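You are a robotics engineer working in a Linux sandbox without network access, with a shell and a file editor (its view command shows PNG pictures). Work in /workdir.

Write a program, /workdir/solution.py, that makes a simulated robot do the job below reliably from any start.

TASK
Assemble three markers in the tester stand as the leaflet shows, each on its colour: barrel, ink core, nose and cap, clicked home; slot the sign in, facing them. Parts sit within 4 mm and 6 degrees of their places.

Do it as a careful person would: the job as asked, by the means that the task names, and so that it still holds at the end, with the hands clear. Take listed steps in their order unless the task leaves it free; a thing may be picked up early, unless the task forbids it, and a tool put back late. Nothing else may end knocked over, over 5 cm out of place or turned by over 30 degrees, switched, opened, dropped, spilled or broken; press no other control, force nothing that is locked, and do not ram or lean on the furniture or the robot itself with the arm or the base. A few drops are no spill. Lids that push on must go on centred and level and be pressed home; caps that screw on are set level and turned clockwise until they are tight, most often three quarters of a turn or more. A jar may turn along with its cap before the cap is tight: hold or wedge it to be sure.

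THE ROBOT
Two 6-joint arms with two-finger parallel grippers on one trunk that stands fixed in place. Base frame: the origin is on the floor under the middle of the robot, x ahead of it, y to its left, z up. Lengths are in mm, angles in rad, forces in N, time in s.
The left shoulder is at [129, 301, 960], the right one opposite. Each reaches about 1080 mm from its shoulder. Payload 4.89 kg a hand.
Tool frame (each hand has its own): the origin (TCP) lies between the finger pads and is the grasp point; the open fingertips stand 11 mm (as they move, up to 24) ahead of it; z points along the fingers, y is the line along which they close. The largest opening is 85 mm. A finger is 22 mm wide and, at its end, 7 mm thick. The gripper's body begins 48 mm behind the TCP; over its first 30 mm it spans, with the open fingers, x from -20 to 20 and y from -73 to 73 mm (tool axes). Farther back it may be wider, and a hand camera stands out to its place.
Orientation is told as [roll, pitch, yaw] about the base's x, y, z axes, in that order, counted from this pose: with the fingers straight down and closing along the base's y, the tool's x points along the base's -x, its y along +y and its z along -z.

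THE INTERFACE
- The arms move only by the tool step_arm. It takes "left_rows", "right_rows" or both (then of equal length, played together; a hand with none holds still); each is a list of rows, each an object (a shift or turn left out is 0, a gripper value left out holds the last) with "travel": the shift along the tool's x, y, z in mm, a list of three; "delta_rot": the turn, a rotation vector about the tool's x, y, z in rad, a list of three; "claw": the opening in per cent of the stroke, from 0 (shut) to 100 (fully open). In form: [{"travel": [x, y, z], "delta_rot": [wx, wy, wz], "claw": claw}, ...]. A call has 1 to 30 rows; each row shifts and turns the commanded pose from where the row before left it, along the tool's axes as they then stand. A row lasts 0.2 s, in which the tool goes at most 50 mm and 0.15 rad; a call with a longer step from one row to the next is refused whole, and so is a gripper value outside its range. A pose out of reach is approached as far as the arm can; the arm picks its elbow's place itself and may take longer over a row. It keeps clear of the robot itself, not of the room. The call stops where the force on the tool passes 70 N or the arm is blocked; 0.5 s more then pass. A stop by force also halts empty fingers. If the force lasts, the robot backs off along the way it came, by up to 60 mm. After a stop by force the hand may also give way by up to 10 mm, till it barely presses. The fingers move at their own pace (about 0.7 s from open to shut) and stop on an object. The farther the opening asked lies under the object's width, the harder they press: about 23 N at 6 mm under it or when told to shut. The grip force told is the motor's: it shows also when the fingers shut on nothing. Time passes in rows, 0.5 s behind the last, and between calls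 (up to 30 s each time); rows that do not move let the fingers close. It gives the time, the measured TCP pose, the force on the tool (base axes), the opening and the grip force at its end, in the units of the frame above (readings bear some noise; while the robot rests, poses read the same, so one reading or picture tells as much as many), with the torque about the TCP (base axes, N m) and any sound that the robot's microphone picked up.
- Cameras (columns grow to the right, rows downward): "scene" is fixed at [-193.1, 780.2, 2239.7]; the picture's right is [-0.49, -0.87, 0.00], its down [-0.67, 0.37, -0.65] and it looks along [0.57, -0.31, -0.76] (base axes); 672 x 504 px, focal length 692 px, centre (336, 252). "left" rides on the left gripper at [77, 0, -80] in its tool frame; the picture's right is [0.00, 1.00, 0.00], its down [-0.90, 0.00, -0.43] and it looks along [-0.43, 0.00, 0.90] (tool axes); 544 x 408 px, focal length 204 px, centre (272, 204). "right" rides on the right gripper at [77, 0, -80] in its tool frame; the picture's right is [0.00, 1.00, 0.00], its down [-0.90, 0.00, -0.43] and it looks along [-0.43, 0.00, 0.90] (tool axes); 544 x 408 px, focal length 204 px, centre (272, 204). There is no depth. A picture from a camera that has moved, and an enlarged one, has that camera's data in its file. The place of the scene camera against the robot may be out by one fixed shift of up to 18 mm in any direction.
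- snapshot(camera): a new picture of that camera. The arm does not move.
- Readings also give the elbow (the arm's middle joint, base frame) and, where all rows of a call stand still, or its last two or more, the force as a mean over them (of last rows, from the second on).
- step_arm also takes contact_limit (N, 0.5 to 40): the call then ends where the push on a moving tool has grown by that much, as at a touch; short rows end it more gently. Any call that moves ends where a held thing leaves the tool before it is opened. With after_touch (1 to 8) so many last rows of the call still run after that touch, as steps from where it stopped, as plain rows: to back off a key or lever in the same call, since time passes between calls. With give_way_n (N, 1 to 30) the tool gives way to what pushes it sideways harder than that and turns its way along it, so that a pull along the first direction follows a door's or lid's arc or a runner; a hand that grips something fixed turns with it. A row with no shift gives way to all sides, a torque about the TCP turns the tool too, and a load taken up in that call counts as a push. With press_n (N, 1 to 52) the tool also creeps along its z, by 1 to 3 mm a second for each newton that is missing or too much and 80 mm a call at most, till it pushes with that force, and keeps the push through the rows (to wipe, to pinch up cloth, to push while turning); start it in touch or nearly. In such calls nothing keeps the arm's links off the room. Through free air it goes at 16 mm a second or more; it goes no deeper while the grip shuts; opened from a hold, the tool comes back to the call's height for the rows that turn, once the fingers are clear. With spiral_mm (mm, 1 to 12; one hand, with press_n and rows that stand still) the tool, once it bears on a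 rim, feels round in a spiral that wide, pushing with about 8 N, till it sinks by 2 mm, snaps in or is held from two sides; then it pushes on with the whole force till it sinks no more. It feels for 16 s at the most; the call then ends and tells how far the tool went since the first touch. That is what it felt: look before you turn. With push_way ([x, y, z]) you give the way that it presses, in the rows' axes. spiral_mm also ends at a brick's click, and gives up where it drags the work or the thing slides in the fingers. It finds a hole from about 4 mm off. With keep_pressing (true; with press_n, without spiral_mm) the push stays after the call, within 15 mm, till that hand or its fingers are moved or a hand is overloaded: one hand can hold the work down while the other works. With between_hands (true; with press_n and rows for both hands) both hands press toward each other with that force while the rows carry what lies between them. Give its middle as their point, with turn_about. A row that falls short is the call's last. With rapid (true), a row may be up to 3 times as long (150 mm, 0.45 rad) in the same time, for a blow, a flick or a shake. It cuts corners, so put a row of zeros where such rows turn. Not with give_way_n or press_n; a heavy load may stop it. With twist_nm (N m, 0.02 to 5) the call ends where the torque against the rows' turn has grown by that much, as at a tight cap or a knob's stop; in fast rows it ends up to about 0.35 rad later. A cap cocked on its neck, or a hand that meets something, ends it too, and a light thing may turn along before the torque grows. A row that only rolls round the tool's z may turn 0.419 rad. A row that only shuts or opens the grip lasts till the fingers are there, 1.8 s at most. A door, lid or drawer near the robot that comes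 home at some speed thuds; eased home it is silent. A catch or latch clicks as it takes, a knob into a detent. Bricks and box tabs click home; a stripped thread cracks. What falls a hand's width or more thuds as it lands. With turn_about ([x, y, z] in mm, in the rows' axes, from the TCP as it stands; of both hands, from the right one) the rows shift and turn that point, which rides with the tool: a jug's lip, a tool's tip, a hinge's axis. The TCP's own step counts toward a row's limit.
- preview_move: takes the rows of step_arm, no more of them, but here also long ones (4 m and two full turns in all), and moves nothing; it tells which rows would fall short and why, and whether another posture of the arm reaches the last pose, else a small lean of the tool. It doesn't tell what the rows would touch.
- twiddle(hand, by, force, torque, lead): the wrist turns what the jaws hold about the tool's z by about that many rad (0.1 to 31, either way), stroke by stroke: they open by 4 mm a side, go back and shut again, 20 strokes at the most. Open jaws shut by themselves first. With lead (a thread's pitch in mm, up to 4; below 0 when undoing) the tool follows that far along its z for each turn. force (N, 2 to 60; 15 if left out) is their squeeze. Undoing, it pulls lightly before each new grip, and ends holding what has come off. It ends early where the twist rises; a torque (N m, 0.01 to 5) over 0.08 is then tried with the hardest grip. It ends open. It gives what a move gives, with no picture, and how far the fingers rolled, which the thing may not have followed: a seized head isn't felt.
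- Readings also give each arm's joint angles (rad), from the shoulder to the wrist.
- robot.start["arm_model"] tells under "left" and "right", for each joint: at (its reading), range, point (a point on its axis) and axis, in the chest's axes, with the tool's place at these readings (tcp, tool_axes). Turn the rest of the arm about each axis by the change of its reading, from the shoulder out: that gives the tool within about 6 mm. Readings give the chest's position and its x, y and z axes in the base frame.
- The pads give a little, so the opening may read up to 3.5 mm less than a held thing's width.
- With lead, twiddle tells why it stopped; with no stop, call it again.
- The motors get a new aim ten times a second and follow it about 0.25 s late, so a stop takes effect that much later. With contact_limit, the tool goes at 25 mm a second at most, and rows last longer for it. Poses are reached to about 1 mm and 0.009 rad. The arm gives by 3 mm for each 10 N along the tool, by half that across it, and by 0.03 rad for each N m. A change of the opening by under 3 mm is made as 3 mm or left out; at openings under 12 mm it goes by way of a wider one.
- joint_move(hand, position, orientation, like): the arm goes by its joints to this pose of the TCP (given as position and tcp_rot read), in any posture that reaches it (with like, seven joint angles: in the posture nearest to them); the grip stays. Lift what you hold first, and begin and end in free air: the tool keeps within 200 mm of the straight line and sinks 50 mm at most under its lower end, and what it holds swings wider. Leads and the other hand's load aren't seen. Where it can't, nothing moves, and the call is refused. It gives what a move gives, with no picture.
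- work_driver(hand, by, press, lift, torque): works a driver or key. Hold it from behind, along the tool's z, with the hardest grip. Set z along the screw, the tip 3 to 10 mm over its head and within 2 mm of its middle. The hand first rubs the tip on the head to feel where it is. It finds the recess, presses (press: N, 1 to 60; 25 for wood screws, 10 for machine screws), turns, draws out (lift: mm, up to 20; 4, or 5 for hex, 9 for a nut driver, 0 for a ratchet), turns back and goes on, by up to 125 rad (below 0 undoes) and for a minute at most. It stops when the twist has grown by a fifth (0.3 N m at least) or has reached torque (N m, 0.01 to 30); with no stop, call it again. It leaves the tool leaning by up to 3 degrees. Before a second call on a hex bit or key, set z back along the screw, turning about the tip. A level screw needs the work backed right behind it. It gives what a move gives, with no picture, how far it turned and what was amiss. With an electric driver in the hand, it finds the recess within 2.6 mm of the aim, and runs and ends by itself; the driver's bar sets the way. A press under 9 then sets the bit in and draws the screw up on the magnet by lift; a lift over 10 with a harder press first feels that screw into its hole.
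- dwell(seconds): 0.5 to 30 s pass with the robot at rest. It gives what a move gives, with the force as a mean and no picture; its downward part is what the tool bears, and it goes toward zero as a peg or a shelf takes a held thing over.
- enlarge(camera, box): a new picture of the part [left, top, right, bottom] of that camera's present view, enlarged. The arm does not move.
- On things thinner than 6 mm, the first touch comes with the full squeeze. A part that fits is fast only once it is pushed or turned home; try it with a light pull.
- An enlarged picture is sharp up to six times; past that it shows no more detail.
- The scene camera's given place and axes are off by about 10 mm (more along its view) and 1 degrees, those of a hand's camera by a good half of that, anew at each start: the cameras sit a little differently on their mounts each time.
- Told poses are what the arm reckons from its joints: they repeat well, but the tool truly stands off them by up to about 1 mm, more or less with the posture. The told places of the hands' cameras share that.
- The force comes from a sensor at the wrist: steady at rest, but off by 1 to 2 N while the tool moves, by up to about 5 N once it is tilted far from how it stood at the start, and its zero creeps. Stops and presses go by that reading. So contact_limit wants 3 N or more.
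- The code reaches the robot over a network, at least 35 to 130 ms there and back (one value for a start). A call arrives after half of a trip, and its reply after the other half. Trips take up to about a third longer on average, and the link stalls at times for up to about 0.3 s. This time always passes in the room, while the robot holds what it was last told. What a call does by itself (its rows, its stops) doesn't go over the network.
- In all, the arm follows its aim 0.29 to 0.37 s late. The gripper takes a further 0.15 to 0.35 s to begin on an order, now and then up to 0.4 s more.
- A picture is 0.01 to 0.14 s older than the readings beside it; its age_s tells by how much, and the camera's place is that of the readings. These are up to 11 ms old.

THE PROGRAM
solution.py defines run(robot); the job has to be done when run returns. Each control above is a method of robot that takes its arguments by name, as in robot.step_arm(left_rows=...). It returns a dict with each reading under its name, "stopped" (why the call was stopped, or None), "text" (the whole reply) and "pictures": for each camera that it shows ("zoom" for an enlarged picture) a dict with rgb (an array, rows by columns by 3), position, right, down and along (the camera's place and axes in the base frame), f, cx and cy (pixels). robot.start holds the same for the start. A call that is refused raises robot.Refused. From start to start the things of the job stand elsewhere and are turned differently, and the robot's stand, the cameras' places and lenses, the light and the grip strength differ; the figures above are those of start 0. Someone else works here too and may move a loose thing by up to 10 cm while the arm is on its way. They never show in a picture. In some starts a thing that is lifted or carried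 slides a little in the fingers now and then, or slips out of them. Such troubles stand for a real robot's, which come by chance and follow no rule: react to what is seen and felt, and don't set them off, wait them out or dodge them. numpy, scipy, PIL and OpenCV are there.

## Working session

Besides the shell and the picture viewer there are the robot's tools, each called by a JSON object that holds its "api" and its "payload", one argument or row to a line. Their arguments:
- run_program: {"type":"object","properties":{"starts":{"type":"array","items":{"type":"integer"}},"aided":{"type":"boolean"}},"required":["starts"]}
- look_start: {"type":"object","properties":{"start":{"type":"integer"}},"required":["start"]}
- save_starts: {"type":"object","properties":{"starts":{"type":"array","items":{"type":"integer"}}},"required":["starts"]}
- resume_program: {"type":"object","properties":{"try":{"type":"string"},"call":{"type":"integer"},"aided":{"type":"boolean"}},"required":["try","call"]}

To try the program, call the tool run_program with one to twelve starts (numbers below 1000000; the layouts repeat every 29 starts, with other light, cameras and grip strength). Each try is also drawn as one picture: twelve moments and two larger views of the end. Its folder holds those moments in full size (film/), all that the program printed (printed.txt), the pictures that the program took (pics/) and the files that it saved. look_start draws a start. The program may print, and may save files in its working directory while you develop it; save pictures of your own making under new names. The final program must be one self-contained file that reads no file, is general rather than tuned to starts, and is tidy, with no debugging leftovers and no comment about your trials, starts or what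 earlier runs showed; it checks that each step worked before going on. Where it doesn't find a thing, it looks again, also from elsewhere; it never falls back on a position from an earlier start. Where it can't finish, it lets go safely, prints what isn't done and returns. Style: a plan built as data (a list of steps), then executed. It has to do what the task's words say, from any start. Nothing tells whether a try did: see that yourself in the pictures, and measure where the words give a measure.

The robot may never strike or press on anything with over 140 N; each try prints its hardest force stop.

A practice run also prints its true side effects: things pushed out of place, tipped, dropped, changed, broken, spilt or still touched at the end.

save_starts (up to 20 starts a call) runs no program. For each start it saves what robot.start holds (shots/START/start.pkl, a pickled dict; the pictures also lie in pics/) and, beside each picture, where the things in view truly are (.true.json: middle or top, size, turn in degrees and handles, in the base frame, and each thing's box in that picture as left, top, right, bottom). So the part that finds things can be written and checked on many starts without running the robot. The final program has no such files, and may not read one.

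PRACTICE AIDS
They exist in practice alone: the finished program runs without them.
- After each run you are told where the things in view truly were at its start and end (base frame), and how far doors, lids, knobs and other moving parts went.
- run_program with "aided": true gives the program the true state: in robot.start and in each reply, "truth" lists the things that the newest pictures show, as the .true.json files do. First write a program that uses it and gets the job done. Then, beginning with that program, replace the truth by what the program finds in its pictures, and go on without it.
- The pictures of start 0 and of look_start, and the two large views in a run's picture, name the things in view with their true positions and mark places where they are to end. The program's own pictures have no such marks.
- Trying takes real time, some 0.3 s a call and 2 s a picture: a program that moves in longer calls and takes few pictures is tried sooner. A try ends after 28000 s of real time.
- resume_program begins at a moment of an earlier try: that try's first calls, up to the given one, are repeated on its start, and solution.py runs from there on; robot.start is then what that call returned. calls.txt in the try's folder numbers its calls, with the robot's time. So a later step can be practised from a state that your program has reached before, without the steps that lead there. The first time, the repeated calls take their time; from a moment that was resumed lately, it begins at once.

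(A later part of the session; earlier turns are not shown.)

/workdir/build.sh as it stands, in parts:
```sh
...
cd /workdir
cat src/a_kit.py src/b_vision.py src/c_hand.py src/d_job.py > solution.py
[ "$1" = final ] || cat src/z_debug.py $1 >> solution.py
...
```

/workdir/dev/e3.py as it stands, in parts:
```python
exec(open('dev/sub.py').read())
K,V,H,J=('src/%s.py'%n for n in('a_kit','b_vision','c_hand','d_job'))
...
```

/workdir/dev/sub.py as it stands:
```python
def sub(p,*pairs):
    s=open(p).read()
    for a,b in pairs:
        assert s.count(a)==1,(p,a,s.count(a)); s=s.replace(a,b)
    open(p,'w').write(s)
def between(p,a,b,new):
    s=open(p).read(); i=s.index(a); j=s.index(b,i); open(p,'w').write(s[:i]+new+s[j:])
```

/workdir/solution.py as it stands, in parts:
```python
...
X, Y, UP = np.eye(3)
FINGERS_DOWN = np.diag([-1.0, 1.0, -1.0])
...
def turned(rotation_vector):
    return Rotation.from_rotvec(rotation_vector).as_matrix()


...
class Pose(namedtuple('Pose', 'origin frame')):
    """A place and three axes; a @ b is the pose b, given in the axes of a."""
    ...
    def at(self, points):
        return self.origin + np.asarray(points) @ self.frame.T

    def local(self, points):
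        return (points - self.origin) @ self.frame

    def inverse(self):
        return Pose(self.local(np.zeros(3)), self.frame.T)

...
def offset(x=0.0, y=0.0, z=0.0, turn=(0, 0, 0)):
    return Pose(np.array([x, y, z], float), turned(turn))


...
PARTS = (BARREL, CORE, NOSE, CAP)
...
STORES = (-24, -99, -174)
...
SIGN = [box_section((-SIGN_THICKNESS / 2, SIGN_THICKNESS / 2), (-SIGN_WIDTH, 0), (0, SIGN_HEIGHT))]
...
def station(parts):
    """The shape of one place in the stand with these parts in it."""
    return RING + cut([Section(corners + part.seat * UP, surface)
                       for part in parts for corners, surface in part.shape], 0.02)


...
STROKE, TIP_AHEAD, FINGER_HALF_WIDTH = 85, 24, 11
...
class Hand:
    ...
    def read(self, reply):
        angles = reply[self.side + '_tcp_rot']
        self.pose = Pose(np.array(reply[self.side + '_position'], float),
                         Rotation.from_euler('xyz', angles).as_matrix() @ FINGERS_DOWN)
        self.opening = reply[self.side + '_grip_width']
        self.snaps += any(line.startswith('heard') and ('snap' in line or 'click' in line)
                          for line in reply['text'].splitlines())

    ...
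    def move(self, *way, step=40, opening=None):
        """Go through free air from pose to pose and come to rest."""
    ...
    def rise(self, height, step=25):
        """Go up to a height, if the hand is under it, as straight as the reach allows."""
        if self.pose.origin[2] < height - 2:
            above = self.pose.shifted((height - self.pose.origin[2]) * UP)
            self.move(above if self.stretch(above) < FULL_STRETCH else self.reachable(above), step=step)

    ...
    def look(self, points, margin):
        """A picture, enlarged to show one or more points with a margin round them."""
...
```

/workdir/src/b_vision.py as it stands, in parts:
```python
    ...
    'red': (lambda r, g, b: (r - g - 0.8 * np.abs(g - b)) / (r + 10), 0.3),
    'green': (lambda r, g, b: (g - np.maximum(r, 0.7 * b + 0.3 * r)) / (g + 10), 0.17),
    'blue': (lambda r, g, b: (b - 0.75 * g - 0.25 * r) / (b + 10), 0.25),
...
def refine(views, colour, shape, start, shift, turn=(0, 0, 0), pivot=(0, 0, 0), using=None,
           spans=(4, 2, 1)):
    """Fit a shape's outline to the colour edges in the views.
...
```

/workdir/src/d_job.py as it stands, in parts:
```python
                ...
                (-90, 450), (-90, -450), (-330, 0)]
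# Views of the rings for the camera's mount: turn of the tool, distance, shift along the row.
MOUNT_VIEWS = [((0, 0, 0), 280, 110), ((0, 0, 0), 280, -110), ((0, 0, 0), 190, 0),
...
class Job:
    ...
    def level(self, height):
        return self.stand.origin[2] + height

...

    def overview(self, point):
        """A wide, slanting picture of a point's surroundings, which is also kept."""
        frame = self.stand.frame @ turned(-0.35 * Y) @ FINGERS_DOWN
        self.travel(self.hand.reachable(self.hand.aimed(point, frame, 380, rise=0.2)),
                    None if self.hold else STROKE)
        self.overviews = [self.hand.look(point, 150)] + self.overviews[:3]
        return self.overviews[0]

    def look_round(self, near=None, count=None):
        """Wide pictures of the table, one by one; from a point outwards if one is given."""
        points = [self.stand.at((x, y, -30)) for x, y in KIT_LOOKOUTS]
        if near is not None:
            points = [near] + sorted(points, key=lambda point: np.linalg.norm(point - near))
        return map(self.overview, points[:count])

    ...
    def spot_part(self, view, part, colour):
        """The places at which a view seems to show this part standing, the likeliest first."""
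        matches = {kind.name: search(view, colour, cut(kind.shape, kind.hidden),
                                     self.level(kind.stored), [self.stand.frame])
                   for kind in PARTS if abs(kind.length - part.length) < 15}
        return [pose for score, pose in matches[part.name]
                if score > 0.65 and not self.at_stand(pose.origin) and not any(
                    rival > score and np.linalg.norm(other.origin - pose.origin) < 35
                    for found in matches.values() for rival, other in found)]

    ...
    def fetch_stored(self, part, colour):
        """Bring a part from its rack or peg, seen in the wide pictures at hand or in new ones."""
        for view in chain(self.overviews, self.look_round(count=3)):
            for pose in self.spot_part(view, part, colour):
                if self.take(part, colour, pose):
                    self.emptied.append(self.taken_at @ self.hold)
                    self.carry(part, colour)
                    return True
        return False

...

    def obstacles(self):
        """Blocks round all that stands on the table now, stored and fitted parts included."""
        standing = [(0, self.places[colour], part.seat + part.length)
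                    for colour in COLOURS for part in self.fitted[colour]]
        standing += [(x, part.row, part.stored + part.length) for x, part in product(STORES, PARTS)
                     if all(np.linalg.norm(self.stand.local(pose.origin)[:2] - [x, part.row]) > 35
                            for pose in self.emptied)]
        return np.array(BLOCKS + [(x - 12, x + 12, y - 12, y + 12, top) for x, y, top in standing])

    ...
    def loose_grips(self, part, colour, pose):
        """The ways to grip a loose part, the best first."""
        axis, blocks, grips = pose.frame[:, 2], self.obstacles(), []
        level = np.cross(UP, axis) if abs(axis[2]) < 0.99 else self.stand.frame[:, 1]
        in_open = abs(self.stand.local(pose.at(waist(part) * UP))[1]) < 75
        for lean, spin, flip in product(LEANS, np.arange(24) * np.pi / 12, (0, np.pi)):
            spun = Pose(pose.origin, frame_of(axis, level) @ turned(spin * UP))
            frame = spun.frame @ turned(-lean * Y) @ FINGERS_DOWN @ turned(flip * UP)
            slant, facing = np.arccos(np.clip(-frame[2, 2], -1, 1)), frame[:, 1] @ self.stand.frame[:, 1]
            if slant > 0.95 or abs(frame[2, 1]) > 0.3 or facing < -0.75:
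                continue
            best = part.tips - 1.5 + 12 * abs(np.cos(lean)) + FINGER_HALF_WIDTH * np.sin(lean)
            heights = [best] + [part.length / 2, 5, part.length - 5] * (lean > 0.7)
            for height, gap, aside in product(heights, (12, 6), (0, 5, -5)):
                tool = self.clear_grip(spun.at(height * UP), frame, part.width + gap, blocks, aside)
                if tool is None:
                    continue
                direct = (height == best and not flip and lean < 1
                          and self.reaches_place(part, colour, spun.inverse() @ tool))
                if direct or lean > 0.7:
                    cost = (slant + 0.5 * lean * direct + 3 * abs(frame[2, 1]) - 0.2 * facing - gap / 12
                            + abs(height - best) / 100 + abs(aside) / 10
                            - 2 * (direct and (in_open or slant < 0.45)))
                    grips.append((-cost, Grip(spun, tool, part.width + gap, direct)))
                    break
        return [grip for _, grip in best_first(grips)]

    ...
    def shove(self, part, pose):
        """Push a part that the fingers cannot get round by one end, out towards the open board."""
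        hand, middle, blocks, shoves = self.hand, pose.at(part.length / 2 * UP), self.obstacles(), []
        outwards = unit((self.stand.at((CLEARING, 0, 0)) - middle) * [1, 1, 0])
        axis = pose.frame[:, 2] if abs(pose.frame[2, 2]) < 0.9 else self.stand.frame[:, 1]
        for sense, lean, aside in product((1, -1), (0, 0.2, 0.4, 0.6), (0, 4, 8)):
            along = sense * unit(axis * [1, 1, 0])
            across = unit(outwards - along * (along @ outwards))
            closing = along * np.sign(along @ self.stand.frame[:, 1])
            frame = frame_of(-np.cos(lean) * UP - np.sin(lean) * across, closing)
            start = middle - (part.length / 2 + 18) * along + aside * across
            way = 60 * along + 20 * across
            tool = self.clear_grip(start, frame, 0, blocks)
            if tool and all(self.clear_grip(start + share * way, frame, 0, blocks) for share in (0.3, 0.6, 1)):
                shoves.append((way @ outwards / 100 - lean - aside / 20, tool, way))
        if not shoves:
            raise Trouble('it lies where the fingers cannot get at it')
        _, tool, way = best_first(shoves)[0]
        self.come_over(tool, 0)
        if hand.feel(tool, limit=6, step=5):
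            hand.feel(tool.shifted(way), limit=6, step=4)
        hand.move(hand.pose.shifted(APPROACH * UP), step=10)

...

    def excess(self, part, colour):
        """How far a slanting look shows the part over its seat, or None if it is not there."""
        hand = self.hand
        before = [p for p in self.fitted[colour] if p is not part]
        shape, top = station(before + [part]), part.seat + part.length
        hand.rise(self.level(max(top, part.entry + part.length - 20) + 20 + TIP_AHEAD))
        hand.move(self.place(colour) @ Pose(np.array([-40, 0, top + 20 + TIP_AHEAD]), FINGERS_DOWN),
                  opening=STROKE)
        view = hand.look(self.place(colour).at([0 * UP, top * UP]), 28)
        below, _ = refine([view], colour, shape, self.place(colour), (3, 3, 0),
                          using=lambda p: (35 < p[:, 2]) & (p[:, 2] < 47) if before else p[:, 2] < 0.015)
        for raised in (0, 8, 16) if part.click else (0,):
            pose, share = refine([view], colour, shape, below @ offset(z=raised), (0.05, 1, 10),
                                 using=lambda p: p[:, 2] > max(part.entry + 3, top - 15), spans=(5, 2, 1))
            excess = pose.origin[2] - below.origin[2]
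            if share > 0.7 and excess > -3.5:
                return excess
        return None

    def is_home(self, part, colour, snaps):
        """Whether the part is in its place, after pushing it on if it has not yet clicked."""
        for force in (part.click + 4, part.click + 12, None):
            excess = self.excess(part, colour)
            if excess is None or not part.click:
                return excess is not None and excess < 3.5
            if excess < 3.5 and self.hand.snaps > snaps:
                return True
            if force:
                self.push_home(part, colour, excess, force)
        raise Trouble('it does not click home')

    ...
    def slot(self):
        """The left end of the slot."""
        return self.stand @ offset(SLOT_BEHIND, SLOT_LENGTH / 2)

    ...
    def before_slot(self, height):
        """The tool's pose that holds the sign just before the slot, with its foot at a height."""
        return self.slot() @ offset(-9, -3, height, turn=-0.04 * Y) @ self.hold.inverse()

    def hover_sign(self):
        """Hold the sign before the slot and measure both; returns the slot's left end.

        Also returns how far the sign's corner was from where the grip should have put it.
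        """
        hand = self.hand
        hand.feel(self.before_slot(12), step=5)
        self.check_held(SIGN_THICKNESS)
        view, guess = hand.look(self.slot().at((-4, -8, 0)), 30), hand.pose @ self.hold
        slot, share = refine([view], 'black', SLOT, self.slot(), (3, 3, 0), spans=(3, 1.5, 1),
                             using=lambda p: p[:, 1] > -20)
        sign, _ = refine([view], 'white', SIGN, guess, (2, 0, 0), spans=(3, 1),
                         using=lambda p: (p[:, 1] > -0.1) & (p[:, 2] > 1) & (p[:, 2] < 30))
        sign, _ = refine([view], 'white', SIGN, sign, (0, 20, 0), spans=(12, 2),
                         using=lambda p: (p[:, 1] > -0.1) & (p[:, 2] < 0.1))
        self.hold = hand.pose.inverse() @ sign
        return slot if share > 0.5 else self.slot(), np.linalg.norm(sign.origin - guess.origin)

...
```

View /workdir/v/a.png

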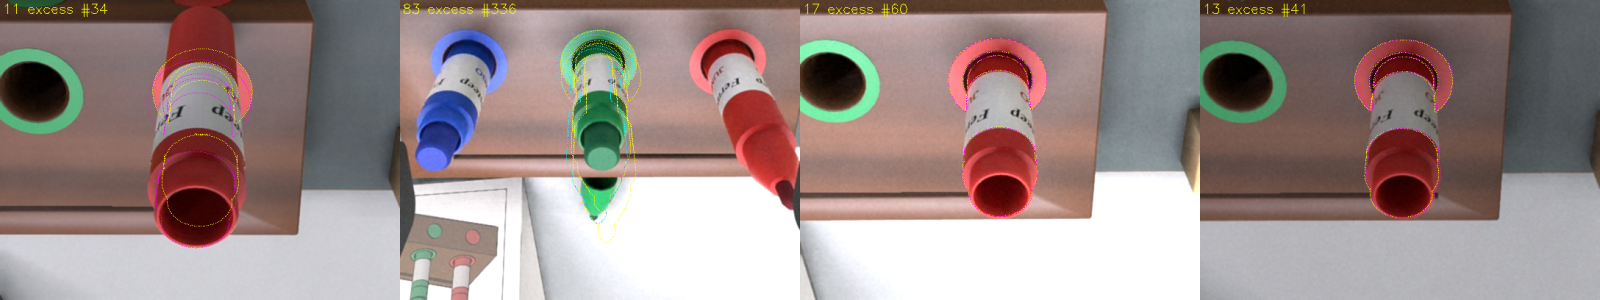

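```bash
cd /workdir && cat dev/sub.py && cp -r src src_v3 && cat > /tmp/e1.py <<'EOF'
exec(open('dev/sub.py').read())
sub('src/b_vision.py',
("(g - np.maximum(r, 0.7 * b + 0.3 * r)) / (g + 10), 0.17)","(g - np.maximum(r, 0.7 * b + 0.3 * r)) / np.minimum(g + 10, 80), 0.17)"))
sub('src/d_job.py',
('''    def overview(self, point):
        """A wide, slanting picture of a point's surroundings, which is also kept."""
        frame = self.stand.frame @ turned(-0.35 * Y) @ FINGERS_DOWN
''','''    def overview(self, point, swing=0):
        """A wide, slanting picture of a point's surroundings, which is also kept."""
        frame = self.stand.frame @ turned(swing * UP) @ turned(-0.35 * Y) @ FINGERS_DOWN
'''),
('''# Views of the rings for''','''# Turns round a thing from which to look at it, since glare may hide it from one side.
SWINGS = (0, 0.6, -0.6)
# Views of the rings for'''),
("if score > 0.65 and not self.at_stand","if score > 0.55 and not self.at_stand"),
('''        for view in chain(self.overviews, self.look_round(count=3)):
''','''        store = self.stand.at((-90, 240 * np.sign(part.row), -30))
        views = (self.overview(store, swing) for swing in SWINGS)
        for view in chain(self.overviews, views, self.look_round(count=3)):
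'''),
('''    def obstacles(self):
        """Blocks round all that stands on the table now, stored and fitted parts included."""
        standing = [(0, self.places[colour], part.seat + part.length)
                    for colour in COLOURS for part in self.fitted[colour]]
        standing += [(x, part.row, part.stored + part.length) for x, part in product(STORES, PARTS)
                     if all(np.linalg.norm(self.stand.local(pose.origin)[:2] - [x, part.row]) > 35
                            for pose in self.emptied)]
''','''    def obstacles(self, middle):
        """Blocks round all that stands on the table now, but for the part with this middle."""
        vacant = [(middle, 10)] + [(pose.origin, 35) for pose in self.emptied]
        standing = [(0, self.places[colour], part.seat + part.length)
                    for colour in COLOURS for part in self.fitted[colour]]
        standing += [(x, part.row, part.stored + part.length) for x, part in product(STORES, PARTS)
                     if all(np.linalg.norm(self.stand.local(point)[:2] - [x, part.row]) > radius
                            for point, radius in vacant)]
'''),
("axis, blocks, grips = pose.frame[:, 2], self.obstacles(), []","axis, blocks, grips = pose.frame[:, 2], self.obstacles(pose.at(part.length / 2 * UP)), []"),
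('''        hand, middle, blocks, shoves = self.hand, pose.at(part.length / 2 * UP), self.obstacles(), []
''','''        hand, middle = self.hand, pose.at(part.length / 2 * UP)
        blocks, shoves = self.obstacles(middle), []
'''),
)
between('src/d_job.py','    def excess(self, part, colour):','    def is_home(','''    def excess(self, part, colour):
        """How far slanting looks show the part over its seat, or None if it is not there."""
        hand = self.hand
        before = [p for p in self.fitted[colour] if p is not part]
        shape, top = station(before + [part]), part.seat + part.length
        hand.rise(self.level(max(top, part.entry + part.length - 20) + 20 + TIP_AHEAD))
        for swing in SWINGS[:2]:
            place = self.place(colour) @ offset(turn=swing * UP)
            hand.move(place @ Pose(np.array([-40, 0, top + 20 + TIP_AHEAD]), FINGERS_DOWN), opening=STROKE)
            view = hand.look(place.at([0 * UP, top * UP]), 28)
            below, _ = refine([view], colour, shape, place, (3, 3, 0),
                              using=lambda p: abs(p[:, 2] - 41) < 6 if before else p[:, 2] < 0.015)
            for raised in (0, 8, 16) if part.click else (0,):
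                pose, share = refine([view], colour, shape, below @ offset(z=raised), (0.05, 1, 10),
                                     using=lambda p: p[:, 2] > max(part.entry + 3, top - 15), spans=(5, 2, 1))
                excess = pose.origin[2] - below.origin[2]
                if share > 0.7 and excess > -3.5:
                    return excess
        return None

''')
sub('src/d_job.py',
("return self.slot() @ offset(-9, -3, height, turn=-0.04 * Y)","return self.slot() @ offset(-14, -3, height, turn=-0.04 * Y)"),
("hand.look(self.slot().at((-4, -8, 0)), 30)","hand.look(self.slot().at((-7, -8, 0)), 30)"),
('''        sign, _ = refine([view], 'white', SIGN, guess, (2, 0, 0), spans=(3, 1),
                         using=lambda p: (p[:, 1] > -0.1) & (p[:, 2] > 1) & (p[:, 2] < 30))
        sign, _ = refine([view], 'white', SIGN, sign, (0, 20, 0), spans=(12, 2),
                         using=lambda p: (p[:, 1] > -0.1) & (p[:, 2] < 0.1))
        self.hold = hand.pose.inverse() @ sign
''','''        sign = guess
        for shift, spans, low, high in (((2, 0, 0), (3, 1), 1, 30), ((0, 20, 0), (12, 2), -1, 0.1)):
            fit, agreement = refine([view], 'white', SIGN, sign, shift, spans=spans,
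                                    using=lambda p: (p[:, 1] > -0.1) & (low < p[:, 2]) & (p[:, 2] < high))
            sign = fit if agreement > 0.55 else sign
        self.hold = hand.pose.inverse() @ sign
'''))
EOF
python /tmp/e1.py && ./build.sh && grep -n "def excess" -A22 solution.py | head -30
```

```text
def sub(p,*pairs):
    s=open(p).read()
    for a,b in pairs:
        assert s.count(a)==1,(p,a,s.count(a)); s=s.replace(a,b)
    open(p,'w').write(s)
def between(p,a,b,new):
    s=open(p).read(); i=s.index(a); j=s.index(b,i); open(p,'w').write(s[:i]+new+s[j:])
1477 solution.py
1144:    def excess(self, part, colour):
1145-        """How far slanting looks show the part over its seat, or None if it is not there."""
1146-        hand = self.hand
1147-        before = [p for p in self.fitted[colour] if p is not part]
1148-        shape, top = station(before + [part]), part.seat + part.length
1149-        hand.rise(self.level(max(top, part.entry + part.length - 20) + 20 + TIP_AHEAD))
1150-        for swing in SWINGS[:2]:
1151-            place = self.place(colour) @ offset(turn=swing * UP)
1152-            hand.move(place @ Pose(np.array([-40, 0, top + 20 + TIP_AHEAD]), FINGERS_DOWN), opening=STROKE)
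1153-            view = hand.look(place.at([0 * UP, top * UP]), 28)
1154-            below, _ = refine([view], colour, shape, place, (3, 3, 0),
1155-                              using=lambda p: abs(p[:, 2] - 41) < 6 if before else p[:, 2] < 0.015)
1156-            for raised in (0, 8, 16) if part.click else (0,):
1157-                pose, share = refine([view], colour, shape, below @ offset(z=raised), (0.05, 1, 10),
1158-                                     using=lambda p: p[:, 2] > max(part.entry + 3, top - 15), spans=(5, 2, 1))
1159-                excess = pose.origin[2] - below.origin[2]
1160-                if share > 0.7 and excess > -3.5:
1161-                    return excess
1162-        return None
1163-
1164-    def is_home(self, part, colour, snaps):
1165-        """Whether the part is in its place, after pushing it on if it has not yet clicked."""
1166-        for force in (part.click + 4, part.click + 12, None):
```

{"api": "run_program", "payload": {
  "starts": [37,38,40,41,42,43,44,45,46,47,48,49],
  "aided": true
}}

```text
start 37: the program ran to its end; ended at 554 s after 333 calls; force stops 0; side effects: none; picture: runs/023_start37/film.png
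truly, at the start (base frame, mm): red marker barrel middle [820.0, 500.0, 796.0], turned -90.0 degrees; red ink core middle [745.0, 580.0, 800.0], turned -90.0 degrees; green marker barrel middle [670.0, 500.0, 796.0], turned -90.0 degrees; green ink core middle [820.0, 580.0, 800.0], turned -90.0 degrees; blue marker barrel middle [745.0, 500.0, 796.0], turned -90.0 degrees; blue ink core middle [670.0, 580.0, 800.0], turned -90.0 degrees; tester sign middle [896.0, 527.0, 844.0], turned -90.0 degrees; red marker nose middle [820.0, 100.0, 783.0], turned -90.0 degrees; red jumbo cap middle [670.0, 20.0, 782.0], turned -90.0 degrees; green marker nose middle [745.0, 100.0, 783.0], turned -90.0 degrees; green jumbo cap middle [820.0, 20.0, 782.0], turned -90.0 degrees; blue marker nose middle [670.0, 100.0, 783.0], turned -90.0 degrees; blue jumbo cap middle [745.0, 20.0, 782.0], turned -90.0 degrees
truly, at the end (base frame, mm): red marker barrel middle [845.0, 358.0, 806.0], turned -90.0 degrees; red ink core middle [844.0, 358.0, 814.0], turned -90.0 degrees; green marker barrel middle [845.0, 300.0, 806.0], turned -90.0 degrees; green ink core middle [845.0, 299.0, 814.0], turned -89.0 degrees; blue marker barrel middle [845.0, 242.0, 806.0], turned -90.0 degrees; blue ink core middle [844.0, 242.0, 814.0], turned -90.0 degrees; tester sign middle [894.0, 301.0, 854.0], turned -90.0 degrees; red marker nose middle [845.0, 358.0, 863.0], turned -90.0 degrees; red jumbo cap middle [845.0, 358.0, 876.0], turned -91.0 degrees; green marker nose middle [845.0, 300.0, 863.0], turned -90.0 degrees; green jumbo cap middle [845.0, 300.0, 876.0], turned -90.0 degrees; blue marker nose middle [845.0, 242.0, 863.0], turned -90.0 degrees; blue jumbo cap middle [845.0, 242.0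, 876.0], turned -91.0 degrees; marker kit board middle [785.0, 300.0, 757.0], turned -90.0 degrees; tester stand middle [863.0, 300.0, 771.0], turned -90.0 degrees
All steps done.

start 38: the program ran to its end; ended at 546 s after 324 calls; force stops 0; side effects: none; picture: runs/023_start38/film.png
truly, at the start (base frame, mm): red marker barrel middle [820.0, 500.0, 796.0], turned -90.0 degrees; red ink core middle [745.0, 580.0, 800.0], turned -90.0 degrees; green marker barrel middle [670.0, 500.0, 796.0], turned -90.0 degrees; green ink core middle [820.0, 580.0, 800.0], turned -90.0 degrees; blue marker barrel middle [745.0, 500.0, 796.0], turned -90.0 degrees; blue ink core middle [670.0, 580.0, 800.0], turned -90.0 degrees; tester sign middle [896.0, 527.0, 844.0], turned -90.0 degrees; red marker nose middle [820.0, 100.0, 783.0], turned -90.0 degrees; red jumbo cap middle [670.0, 20.0, 782.0], turned -90.0 degrees; green marker nose middle [745.0, 100.0, 783.0], turned -90.0 degrees; green jumbo cap middle [820.0, 20.0, 782.0], turned -90.0 degrees; blue marker nose middle [670.0, 100.0, 783.0], turned -90.0 degrees; blue jumbo cap middle [745.0, 20.0, 782.0], turned -90.0 degrees
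truly, at the end (base frame, mm): red marker barrel middle [844.0, 358.0, 806.0], turned -89.0 degrees; red ink core middle [844.0, 358.0, 814.0], turned -90.0 degrees; green marker barrel middle [844.0, 300.0, 806.0], turned -90.0 degrees; green ink core middle [845.0, 300.0, 814.0], turned -89.0 degrees; blue marker barrel middle [844.0, 242.0, 806.0], turned -90.0 degrees; blue ink core middle [845.0, 243.0, 814.0], turned -90.0 degrees; tester sign middle [895.0, 301.0, 854.0], turned -90.0 degrees; red marker nose middle [844.0, 358.0, 863.0], turned -91.0 degrees; red jumbo cap middle [844.0, 358.0, 876.0], turned -90.0 degrees; green marker nose middle [844.0, 300.0, 863.0], turned -90.0 degrees; green jumbo cap middle [844.0, 300.0, 876.0], turned -90.0 degrees; blue marker nose middle [844.0, 242.0, 863.0], turned -90.0 degrees; blue jumbo cap middle [844.0, 242.0, 876.0], turned -90.0 degrees; marker kit board middle [785.0, 300.0, 757.0], turned -90.0 degrees; tester stand middle [863.0, 300.0, 771.0], turned -90.0 degrees
All steps done.

start 40: the program ran to its end; ended at 815 s after 477 calls; force stops 0; side effects: none; picture: runs/023_start40/film.png
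truly, at the start (base frame, mm): red marker barrel middle [820.0, 550.0, 796.0], turned -90.0 degrees; red ink core middle [745.0, 630.0, 800.0], turned -90.0 degrees; green marker barrel middle [670.0, 550.0, 796.0], turned -90.0 degrees; green ink core middle [820.0, 630.0, 800.0], turned -90.0 degrees; blue marker barrel middle [745.0, 550.0, 796.0], turned -90.0 degrees; blue ink core middle [670.0, 630.0, 800.0], turned -90.0 degrees; tester sign middle [896.0, 577.0, 844.0], turned -90.0 degrees; red marker nose middle [820.0, 150.0, 783.0], turned -90.0 degrees; red jumbo cap middle [670.0, 70.0, 782.0], turned -90.0 degrees; green marker nose middle [745.0, 150.0, 783.0], turned -90.0 degrees; green jumbo cap middle [820.0, 70.0, 782.0], turned -90.0 degrees; blue marker nose middle [670.0, 150.0, 783.0], turned -90.0 degrees; blue jumbo cap middle [745.0, 70.0, 782.0], turned -90.0 degrees
truly, at the end (base frame, mm): red marker barrel middle [844.0, 408.0, 806.0], turned -90.0 degrees; red ink core middle [844.0, 408.0, 814.0], turned -90.0 degrees; green marker barrel middle [844.0, 350.0, 806.0], turned -90.0 degrees; green ink core middle [844.0, 350.0, 814.0], turned -90.0 degrees; blue marker barrel middle [844.0, 292.0, 806.0], turned -90.0 degrees; blue ink core middle [845.0, 291.0, 814.0], turned -107.0 degrees; tester sign middle [895.0, 351.0, 854.0], turned -90.0 degrees; red marker nose middle [844.0, 408.0, 863.0], turned -90.0 degrees; red jumbo cap middle [844.0, 408.0, 876.0], turned -90.0 degrees; green marker nose middle [844.0, 350.0, 863.0], turned -90.0 degrees; green jumbo cap middle [844.0, 350.0, 876.0], turned -90.0 degrees; blue marker nose middle [844.0, 292.0, 863.0], turned -75.0 degrees; blue jumbo cap middle [844.0, 292.0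, 876.0], turned -90.0 degrees; marker kit board middle [785.0, 350.0, 757.0], turned -90.0 degrees; tester stand middle [863.0, 350.0, 771.0], turned -90.0 degrees
The blue ink core slipped out of the fingers.
The blue nose slipped out of the fingers.
All steps done.

start 41: the program ran to its end; ended at 614 s after 373 calls; force stops 0; side effects: none; picture: runs/023_start41/film.png
truly, at the start (base frame, mm): red marker barrel middle [820.0, 450.0, 796.0], turned -90.0 degrees; red ink core middle [745.0, 530.0, 800.0], turned -90.0 degrees; green marker barrel middle [670.0, 450.0, 796.0], turned -90.0 degrees; green ink core middle [820.0, 530.0, 800.0], turned -90.0 degrees; blue marker barrel middle [745.0, 450.0, 796.0], turned -90.0 degrees; blue ink core middle [670.0, 530.0, 800.0], turned -90.0 degrees; tester sign middle [896.0, 477.0, 844.0], turned -90.0 degrees; red marker nose middle [820.0, 50.0, 783.0], turned -90.0 degrees; red jumbo cap middle [670.0, -30.0, 782.0], turned -90.0 degrees; green marker nose middle [745.0, 50.0, 783.0], turned -90.0 degrees; green jumbo cap middle [820.0, -30.0, 782.0], turned -90.0 degrees; blue marker nose middle [670.0, 50.0, 783.0], turned -90.0 degrees; blue jumbo cap middle [745.0, -30.0, 782.0], turned -90.0 degrees
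truly, at the end (base frame, mm): red marker barrel middle [845.0, 308.0, 806.0], turned -90.0 degrees; red ink core middle [844.0, 308.0, 814.0], turned -70.0 degrees; green marker barrel middle [845.0, 250.0, 806.0], turned -90.0 degrees; green ink core middle [845.0, 250.0, 814.0], turned -90.0 degrees; blue marker barrel middle [845.0, 192.0, 806.0], turned -90.0 degrees; blue ink core middle [844.0, 193.0, 814.0], turned -90.0 degrees; tester sign middle [894.0, 250.0, 854.0], turned -90.0 degrees; red marker nose middle [845.0, 308.0, 863.0], turned -104.0 degrees; red jumbo cap middle [845.0, 308.0, 876.0], turned -90.0 degrees; green marker nose middle [845.0, 250.0, 863.0], turned -90.0 degrees; green jumbo cap middle [845.0, 250.0, 876.0], turned -90.0 degrees; blue marker nose middle [845.0, 192.0, 863.0], turned -90.0 degrees; blue jumbo cap middle [845.0, 192.0, 876.0], turned -104.0 degrees; marker kit board middle [785.0, 250.0, 757.0], turned -90.0 degrees; tester stand middle [863.0, 250.0, 771.0], turned -90.0 degrees
The red ink core slipped out of the fingers.
The red nose slipped out of the fingers.
All steps done.

start 42: the program ran to its end; ended at 601 s after 351 calls; force stops 0; side effects: none; picture: runs/023_start42/film.png
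truly, at the start (base frame, mm): red marker barrel middle [820.0, 500.0, 796.0], turned -90.0 degrees; red ink core middle [745.0, 580.0, 800.0], turned -90.0 degrees; green marker barrel middle [670.0, 500.0, 796.0], turned -90.0 degrees; green ink core middle [820.0, 580.0, 800.0], turned -90.0 degrees; blue marker barrel middle [745.0, 500.0, 796.0], turned -90.0 degrees; blue ink core middle [670.0, 580.0, 800.0], turned -90.0 degrees; tester sign middle [896.0, 527.0, 844.0], turned -90.0 degrees; red marker nose middle [820.0, 100.0, 783.0], turned -90.0 degrees; red jumbo cap middle [670.0, 20.0, 782.0], turned -90.0 degrees; green marker nose middle [745.0, 100.0, 783.0], turned -90.0 degrees; green jumbo cap middle [820.0, 20.0, 782.0], turned -90.0 degrees; blue marker nose middle [670.0, 100.0, 783.0], turned -90.0 degrees; blue jumbo cap middle [745.0, 20.0, 782.0], turned -90.0 degrees; marker kit board middle [785.0, 300.0, 757.0], turned -90.0 degrees
truly, at the end (base frame, mm): red marker barrel middle [844.0, 359.0, 806.0], turned -89.0 degrees; red ink core middle [845.0, 359.0, 814.0], turned -90.0 degrees; green marker barrel middle [844.0, 300.0, 806.0], turned -90.0 degrees; green ink core middle [844.0, 300.0, 814.0], turned -90.0 degrees; blue marker barrel middle [844.0, 242.0, 806.0], turned -90.0 degrees; blue ink core middle [845.0, 242.0, 814.0], turned -90.0 degrees; tester sign middle [894.0, 301.0, 854.0], turned -90.0 degrees; red marker nose middle [844.0, 359.0, 863.0], turned -90.0 degrees; red jumbo cap middle [844.0, 359.0, 876.0], turned -90.0 degrees; green marker nose middle [844.0, 300.0, 863.0], turned -90.0 degrees; green jumbo cap middle [844.0, 300.0, 876.0], turned -90.0 degrees; blue marker nose middle [844.0,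 242.0, 863.0], turned -90.0 degrees; blue jumbo cap middle [844.0, 242.0, 876.0], turned -90.0 degrees; marker kit board middle [785.0, 300.0, 757.0], turned -90.0 degrees; tester stand middle [863.0, 300.0, 771.0], turned -90.0 degrees
All steps done.

start 43: the program ran to its end; ended at 560 s after 330 calls; force stops 0; side effects: none; picture: runs/023_start43/film.png
truly, at the start (base frame, mm): red marker barrel middle [820.0, 500.0, 796.0], turned -90.0 degrees; red ink core middle [745.0, 580.0, 800.0], turned -90.0 degrees; green marker barrel middle [670.0, 500.0, 796.0], turned -90.0 degrees; green ink core middle [820.0, 580.0, 800.0], turned -90.0 degrees; blue marker barrel middle [745.0, 500.0, 796.0], turned -90.0 degrees; blue ink core middle [670.0, 580.0, 800.0], turned -90.0 degrees; tester sign middle [896.0, 527.0, 844.0], turned -90.0 degrees; red marker nose middle [820.0, 100.0, 783.0], turned -90.0 degrees; red jumbo cap middle [670.0, 20.0, 782.0], turned -90.0 degrees; green marker nose middle [745.0, 100.0, 783.0], turned -90.0 degrees; green jumbo cap middle [820.0, 20.0, 782.0], turned -90.0 degrees; blue marker nose middle [670.0, 100.0, 783.0], turned -90.0 degrees; blue jumbo cap middle [745.0, 20.0, 782.0], turned -90.0 degrees
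truly, at the end (base frame, mm): red marker barrel middle [844.0, 358.0, 806.0], turned -90.0 degrees; red ink core middle [844.0, 359.0, 814.0], turned -90.0 degrees; green marker barrel middle [844.0, 300.0, 806.0], turned -90.0 degrees; green ink core middle [844.0, 300.0, 814.0], turned -89.0 degrees; blue marker barrel middle [844.0, 243.0, 806.0], turned -90.0 degrees; blue ink core middle [843.0, 242.0, 814.0], turned -90.0 degrees; tester sign middle [894.0, 301.0, 854.0], turned -90.0 degrees; red marker nose middle [844.0, 358.0, 863.0], turned -90.0 degrees; red jumbo cap middle [844.0, 358.0, 876.0], turned -90.0 degrees; green marker nose middle [844.0, 300.0, 863.0], turned -90.0 degrees; green jumbo cap middle [844.0, 300.0, 876.0], turned -90.0 degrees; blue marker nose middle [844.0, 243.0, 863.0], turned -90.0 degrees; blue jumbo cap middle [844.0, 243.0, 876.0], turned -90.0 degrees; marker kit board middle [785.0, 300.0, 757.0], turned -90.0 degrees; tester stand middle [863.0, 300.0, 771.0], turned -90.0 degrees
All steps done.

start 44: the program ran to its end; ended at 640 s after 368 calls; force stops 0; side effects: none; picture: runs/023_start44/film.png
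truly, at the start (base frame, mm): red marker barrel middle [820.0, 500.0, 796.0], turned -90.0 degrees; red ink core middle [745.0, 580.0, 800.0], turned -90.0 degrees; green marker barrel middle [670.0, 500.0, 796.0], turned -90.0 degrees; green ink core middle [820.0, 580.0, 800.0], turned -90.0 degrees; blue marker barrel middle [745.0, 500.0, 796.0], turned -90.0 degrees; blue ink core middle [670.0, 580.0, 800.0], turned -90.0 degrees; tester sign middle [896.0, 527.0, 844.0], turned -90.0 degrees; red marker nose middle [820.0, 100.0, 783.0], turned -90.0 degrees; red jumbo cap middle [670.0, 20.0, 782.0], turned -90.0 degrees; green marker nose middle [745.0, 100.0, 783.0], turned -90.0 degrees; green jumbo cap middle [820.0, 20.0, 782.0], turned -90.0 degrees; blue marker nose middle [670.0, 100.0, 783.0], turned -90.0 degrees; blue jumbo cap middle [745.0, 20.0, 782.0], turned -90.0 degrees
truly, at the end (base frame, mm): red marker barrel middle [845.0, 358.0, 806.0], turned -90.0 degrees; red ink core middle [845.0, 358.0, 814.0], turned -90.0 degrees; green marker barrel middle [845.0, 300.0, 806.0], turned -90.0 degrees; green ink core middle [844.0, 299.0, 814.0], turned -90.0 degrees; blue marker barrel middle [845.0, 242.0, 806.0], turned -90.0 degrees; blue ink core middle [844.0, 243.0, 814.0], turned -90.0 degrees; tester sign middle [894.0, 301.0, 854.0], turned -90.0 degrees; red marker nose middle [845.0, 358.0, 863.0], turned -90.0 degrees; red jumbo cap middle [845.0, 358.0, 876.0], turned -74.0 degrees; green marker nose middle [845.0, 300.0, 863.0], turned -90.0 degrees; green jumbo cap middle [845.0, 300.0, 876.0], turned -90.0 degrees; blue marker nose middle [845.0, 242.0, 863.0], turned -165.0 degrees; blue jumbo cap middle [845.0, 242.0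, 876.0], turned -91.0 degrees; marker kit board middle [785.0, 300.0, 757.0], turned -90.0 degrees; tester stand middle [863.0, 300.0, 771.0], turned -90.0 degrees
The blue nose slipped out of the fingers.
All steps done.

start 45: the program ran to its end; ended at 582 s after 350 calls; force stops 0; side effects: none; picture: runs/023_start45/film.png
truly, at the start (base frame, mm): red marker barrel middle [820.0, 500.0, 796.0], turned -90.0 degrees; red ink core middle [745.0, 580.0, 800.0], turned -90.0 degrees; green marker barrel middle [670.0, 500.0, 796.0], turned -90.0 degrees; green ink core middle [820.0, 580.0, 800.0], turned -90.0 degrees; blue marker barrel middle [745.0, 500.0, 796.0], turned -90.0 degrees; blue ink core middle [670.0, 580.0, 800.0], turned -90.0 degrees; tester sign middle [896.0, 527.0, 844.0], turned -90.0 degrees; red marker nose middle [820.0, 100.0, 783.0], turned -90.0 degrees; red jumbo cap middle [670.0, 20.0, 782.0], turned -90.0 degrees; green marker nose middle [745.0, 100.0, 783.0], turned -90.0 degrees; green jumbo cap middle [820.0, 20.0, 782.0], turned -90.0 degrees; blue marker nose middle [670.0, 100.0, 783.0], turned -90.0 degrees; blue jumbo cap middle [745.0, 20.0, 782.0], turned -90.0 degrees
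truly, at the end (base frame, mm): red marker barrel middle [845.0, 358.0, 806.0], turned -91.0 degrees; red ink core middle [845.0, 358.0, 814.0], turned -100.0 degrees; green marker barrel middle [845.0, 300.0, 806.0], turned -90.0 degrees; green ink core middle [844.0, 300.0, 814.0], turned -112.0 degrees; blue marker barrel middle [845.0, 242.0, 806.0], turned -90.0 degrees; blue ink core middle [844.0, 243.0, 814.0], turned -90.0 degrees; tester sign middle [895.0, 301.0, 854.0], turned -90.0 degrees; red marker nose middle [845.0, 358.0, 863.0], turned -90.0 degrees; red jumbo cap middle [845.0, 358.0, 876.0], turned -90.0 degrees; green marker nose middle [845.0, 300.0, 863.0], turned -91.0 degrees; green jumbo cap middle [845.0, 300.0, 876.0], turned -91.0 degrees; blue marker nose middle [845.0, 242.0, 863.0], turned -90.0 degrees; blue jumbo cap middle [845.0, 242.0, 876.0], turned -102.0 degrees; marker kit board middle [785.0, 300.0, 757.0], turned -90.0 degrees; tester stand middle [863.0, 300.0, 771.0], turned -90.0 degrees
The blue cap slipped out of the fingers.
All steps done.

start 46: the program ran to its end; ended at 710 s after 412 calls; force stops 0; side effects: none; picture: runs/023_start46/film.png
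truly, at the start (base frame, mm): red marker barrel middle [820.0, 500.0, 796.0], turned -90.0 degrees; red ink core middle [745.0, 580.0, 800.0], turned -90.0 degrees; green marker barrel middle [670.0, 500.0, 796.0], turned -90.0 degrees; green ink core middle [820.0, 580.0, 800.0], turned -90.0 degrees; blue marker barrel middle [745.0, 500.0, 796.0], turned -90.0 degrees; blue ink core middle [670.0, 580.0, 800.0], turned -90.0 degrees; tester sign middle [896.0, 527.0, 844.0], turned -90.0 degrees; red marker nose middle [820.0, 100.0, 783.0], turned -90.0 degrees; red jumbo cap middle [670.0, 20.0, 782.0], turned -90.0 degrees; green marker nose middle [745.0, 100.0, 783.0], turned -90.0 degrees; green jumbo cap middle [820.0, 20.0, 782.0], turned -90.0 degrees; blue marker nose middle [670.0, 100.0, 783.0], turned -90.0 degrees; blue jumbo cap middle [745.0, 20.0, 782.0], turned -90.0 degrees; marker kit board middle [785.0, 300.0, 757.0], turned -90.0 degrees; tester stand middle [863.0, 300.0, 771.0], turned -90.0 degrees
truly, at the end (base frame, mm): red marker barrel middle [845.0, 359.0, 806.0], turned -90.0 degrees; red ink core middle [845.0, 359.0, 814.0], turned -90.0 degrees; green marker barrel middle [845.0, 301.0, 806.0], turned -90.0 degrees; green ink core middle [845.0, 301.0, 814.0], turned -74.0 degrees; blue marker barrel middle [845.0, 243.0, 806.0], turned -90.0 degrees; blue ink core middle [845.0, 243.0, 814.0], turned -90.0 degrees; tester sign middle [894.0, 301.0, 854.0], turned -90.0 degrees; red marker nose middle [845.0, 359.0, 863.0], turned -90.0 degrees; red jumbo cap middle [845.0, 359.0, 876.0], turned -90.0 degrees; green marker nose middle [845.0, 301.0, 863.0], turned -90.0 degrees; green jumbo cap middle [845.0, 301.0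, 876.0], turned -90.0 degrees; blue marker nose middle [845.0, 243.0, 863.0], turned -90.0 degrees; blue jumbo cap middle [845.0, 243.0, 876.0], turned 105.0 degrees; marker kit board middle [785.0, 301.0, 757.0], turned -90.0 degrees; tester stand middle [863.0, 301.0, 771.0], turned -90.0 degrees
The blue cap slipped out of the fingers.
The blue cap slipped out of the fingers.
All steps done.

start 47: the program ran to its end; ended at 543 s after 332 calls; force stops 0; side effects: none; picture: runs/023_start47/film.png
truly, at the start (base frame, mm): red marker barrel middle [820.0, 500.0, 796.0], turned -90.0 degrees; red ink core middle [745.0, 580.0, 800.0], turned -90.0 degrees; green marker barrel middle [670.0, 500.0, 796.0], turned -90.0 degrees; green ink core middle [820.0, 580.0, 800.0], turned -90.0 degrees; blue marker barrel middle [745.0, 500.0, 796.0], turned -90.0 degrees; blue ink core middle [670.0, 580.0, 800.0], turned -90.0 degrees; tester sign middle [896.0, 527.0, 844.0], turned -90.0 degrees; red marker nose middle [820.0, 100.0, 783.0], turned -90.0 degrees; red jumbo cap middle [670.0, 20.0, 782.0], turned -90.0 degrees; green marker nose middle [745.0, 100.0, 783.0], turned -90.0 degrees; green jumbo cap middle [820.0, 20.0, 782.0], turned -90.0 degrees; blue marker nose middle [670.0, 100.0, 783.0], turned -90.0 degrees; blue jumbo cap middle [745.0, 20.0, 782.0], turned -90.0 degrees
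truly, at the end (base frame, mm): red marker barrel middle [845.0, 358.0, 806.0], turned -90.0 degrees; red ink core middle [844.0, 358.0, 814.0], turned -90.0 degrees; green marker barrel middle [845.0, 300.0, 806.0], turned -90.0 degrees; green ink core middle [845.0, 300.0, 814.0], turned -90.0 degrees; blue marker barrel middle [845.0, 242.0, 806.0], turned -90.0 degrees; blue ink core middle [845.0, 243.0, 814.0], turned -90.0 degrees; tester sign middle [894.0, 301.0, 854.0], turned -90.0 degrees; red marker nose middle [845.0, 358.0, 863.0], turned -90.0 degrees; red jumbo cap middle [845.0, 358.0, 876.0], turned -90.0 degrees; green marker nose middle [845.0, 300.0, 863.0], turned -90.0 degrees; green jumbo cap middle [845.0, 300.0, 876.0], turned -89.0 degrees; blue marker nose middle [845.0, 242.0, 863.0], turned -90.0 degrees; blue jumbo cap middle [845.0, 242.0, 876.0], turned -90.0 degrees; marker kit board middle [785.0, 300.0, 757.0], turned -90.0 degrees; tester stand middle [863.0, 300.0, 771.0], turned -90.0 degrees
All steps done.

start 48: the program ran to its end; ended at 563 s after 321 calls; force stops 0; side effects: none; picture: runs/023_start48/film.png
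truly, at the start (base frame, mm): red marker barrel middle [870.0, 450.0, 796.0], turned -90.0 degrees; red ink core middle [795.0, 530.0, 800.0], turned -90.0 degrees; green marker barrel middle [720.0, 450.0, 796.0], turned -90.0 degrees; green ink core middle [870.0, 530.0, 800.0], turned -90.0 degrees; blue marker barrel middle [795.0, 450.0, 796.0], turned -90.0 degrees; blue ink core middle [720.0, 530.0, 800.0], turned -90.0 degrees; tester sign middle [946.0, 477.0, 844.0], turned -90.0 degrees; red marker nose middle [870.0, 50.0, 783.0], turned -90.0 degrees; red jumbo cap middle [720.0, -30.0, 782.0], turned -90.0 degrees; green marker nose middle [795.0, 50.0, 783.0], turned -90.0 degrees; green jumbo cap middle [870.0, -30.0, 782.0], turned -90.0 degrees; blue marker nose middle [720.0, 50.0, 783.0], turned -90.0 degrees; blue jumbo cap middle [795.0, -30.0, 782.0], turned -90.0 degrees
truly, at the end (base frame, mm): red marker barrel middle [894.0, 308.0, 806.0], turned -90.0 degrees; red ink core middle [894.0, 309.0, 814.0], turned -90.0 degrees; green marker barrel middle [894.0, 250.0, 806.0], turned -91.0 degrees; green ink core middle [894.0, 249.0, 814.0], turned -90.0 degrees; blue marker barrel middle [894.0, 192.0, 806.0], turned -90.0 degrees; blue ink core middle [894.0, 191.0, 814.0], turned -90.0 degrees; tester sign middle [944.0, 251.0, 854.0], turned -90.0 degrees; red marker nose middle [894.0, 308.0, 863.0], turned -90.0 degrees; red jumbo cap middle [894.0, 308.0, 876.0], turned -90.0 degrees; green marker nose middle [894.0, 250.0, 863.0], turned -90.0 degrees; green jumbo cap middle [894.0, 250.0, 876.0], turned -90.0 degrees; blue marker nose middle [894.0, 192.0, 863.0], turned -90.0 degrees; blue jumbo cap middle [894.0, 192.0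, 876.0], turned -90.0 degrees; marker kit board middle [835.0, 250.0, 757.0], turned -90.0 degrees; tester stand middle [913.0, 250.0, 771.0], turned -90.0 degrees
All steps done.

start 49: the program ran to its end; ended at 543 s after 323 calls; force stops 0; side effects: none; picture: runs/023_start49/film.png
truly, at the start (base frame, mm): red marker barrel middle [820.0, 500.0, 796.0], turned -90.0 degrees; red ink core middle [745.0, 580.0, 800.0], turned -90.0 degrees; green marker barrel middle [670.0, 500.0, 796.0], turned -90.0 degrees; green ink core middle [820.0, 580.0, 800.0], turned -90.0 degrees; blue marker barrel middle [745.0, 500.0, 796.0], turned -90.0 degrees; blue ink core middle [670.0, 580.0, 800.0], turned -90.0 degrees; tester sign middle [896.0, 527.0, 844.0], turned -90.0 degrees; red marker nose middle [820.0, 100.0, 783.0], turned -90.0 degrees; red jumbo cap middle [670.0, 20.0, 782.0], turned -90.0 degrees; green marker nose middle [745.0, 100.0, 783.0], turned -90.0 degrees; green jumbo cap middle [820.0, 20.0, 782.0], turned -90.0 degrees; blue marker nose middle [670.0, 100.0, 783.0], turned -90.0 degrees; blue jumbo cap middle [745.0, 20.0, 782.0], turned -90.0 degrees
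truly, at the end (base frame, mm): red marker barrel middle [844.0, 358.0, 806.0], turned -90.0 degrees; red ink core middle [844.0, 358.0, 814.0], turned -90.0 degrees; green marker barrel middle [844.0, 300.0, 806.0], turned -90.0 degrees; green ink core middle [845.0, 300.0, 814.0], turned -90.0 degrees; blue marker barrel middle [844.0, 242.0, 806.0], turned -90.0 degrees; blue ink core middle [845.0, 242.0, 814.0], turned -89.0 degrees; tester sign middle [895.0, 301.0, 854.0], turned -90.0 degrees; red marker nose middle [844.0, 358.0, 863.0], turned -90.0 degrees; red jumbo cap middle [844.0, 358.0, 876.0], turned -91.0 degrees; green marker nose middle [844.0, 300.0, 863.0], turned -90.0 degrees; green jumbo cap middle [844.0, 300.0, 876.0], turned -90.0 degrees; blue marker nose middle [844.0, 242.0, 863.0], turned -105.0 degrees; blue jumbo cap middle [844.0, 242.0, 876.0], turned -90.0 degrees; marker kit board middle [785.0, 300.0, 757.0], turned -90.0 degrees; tester stand middle [863.0, 300.0, 771.0], turned -90.0 degrees
All steps done.
```

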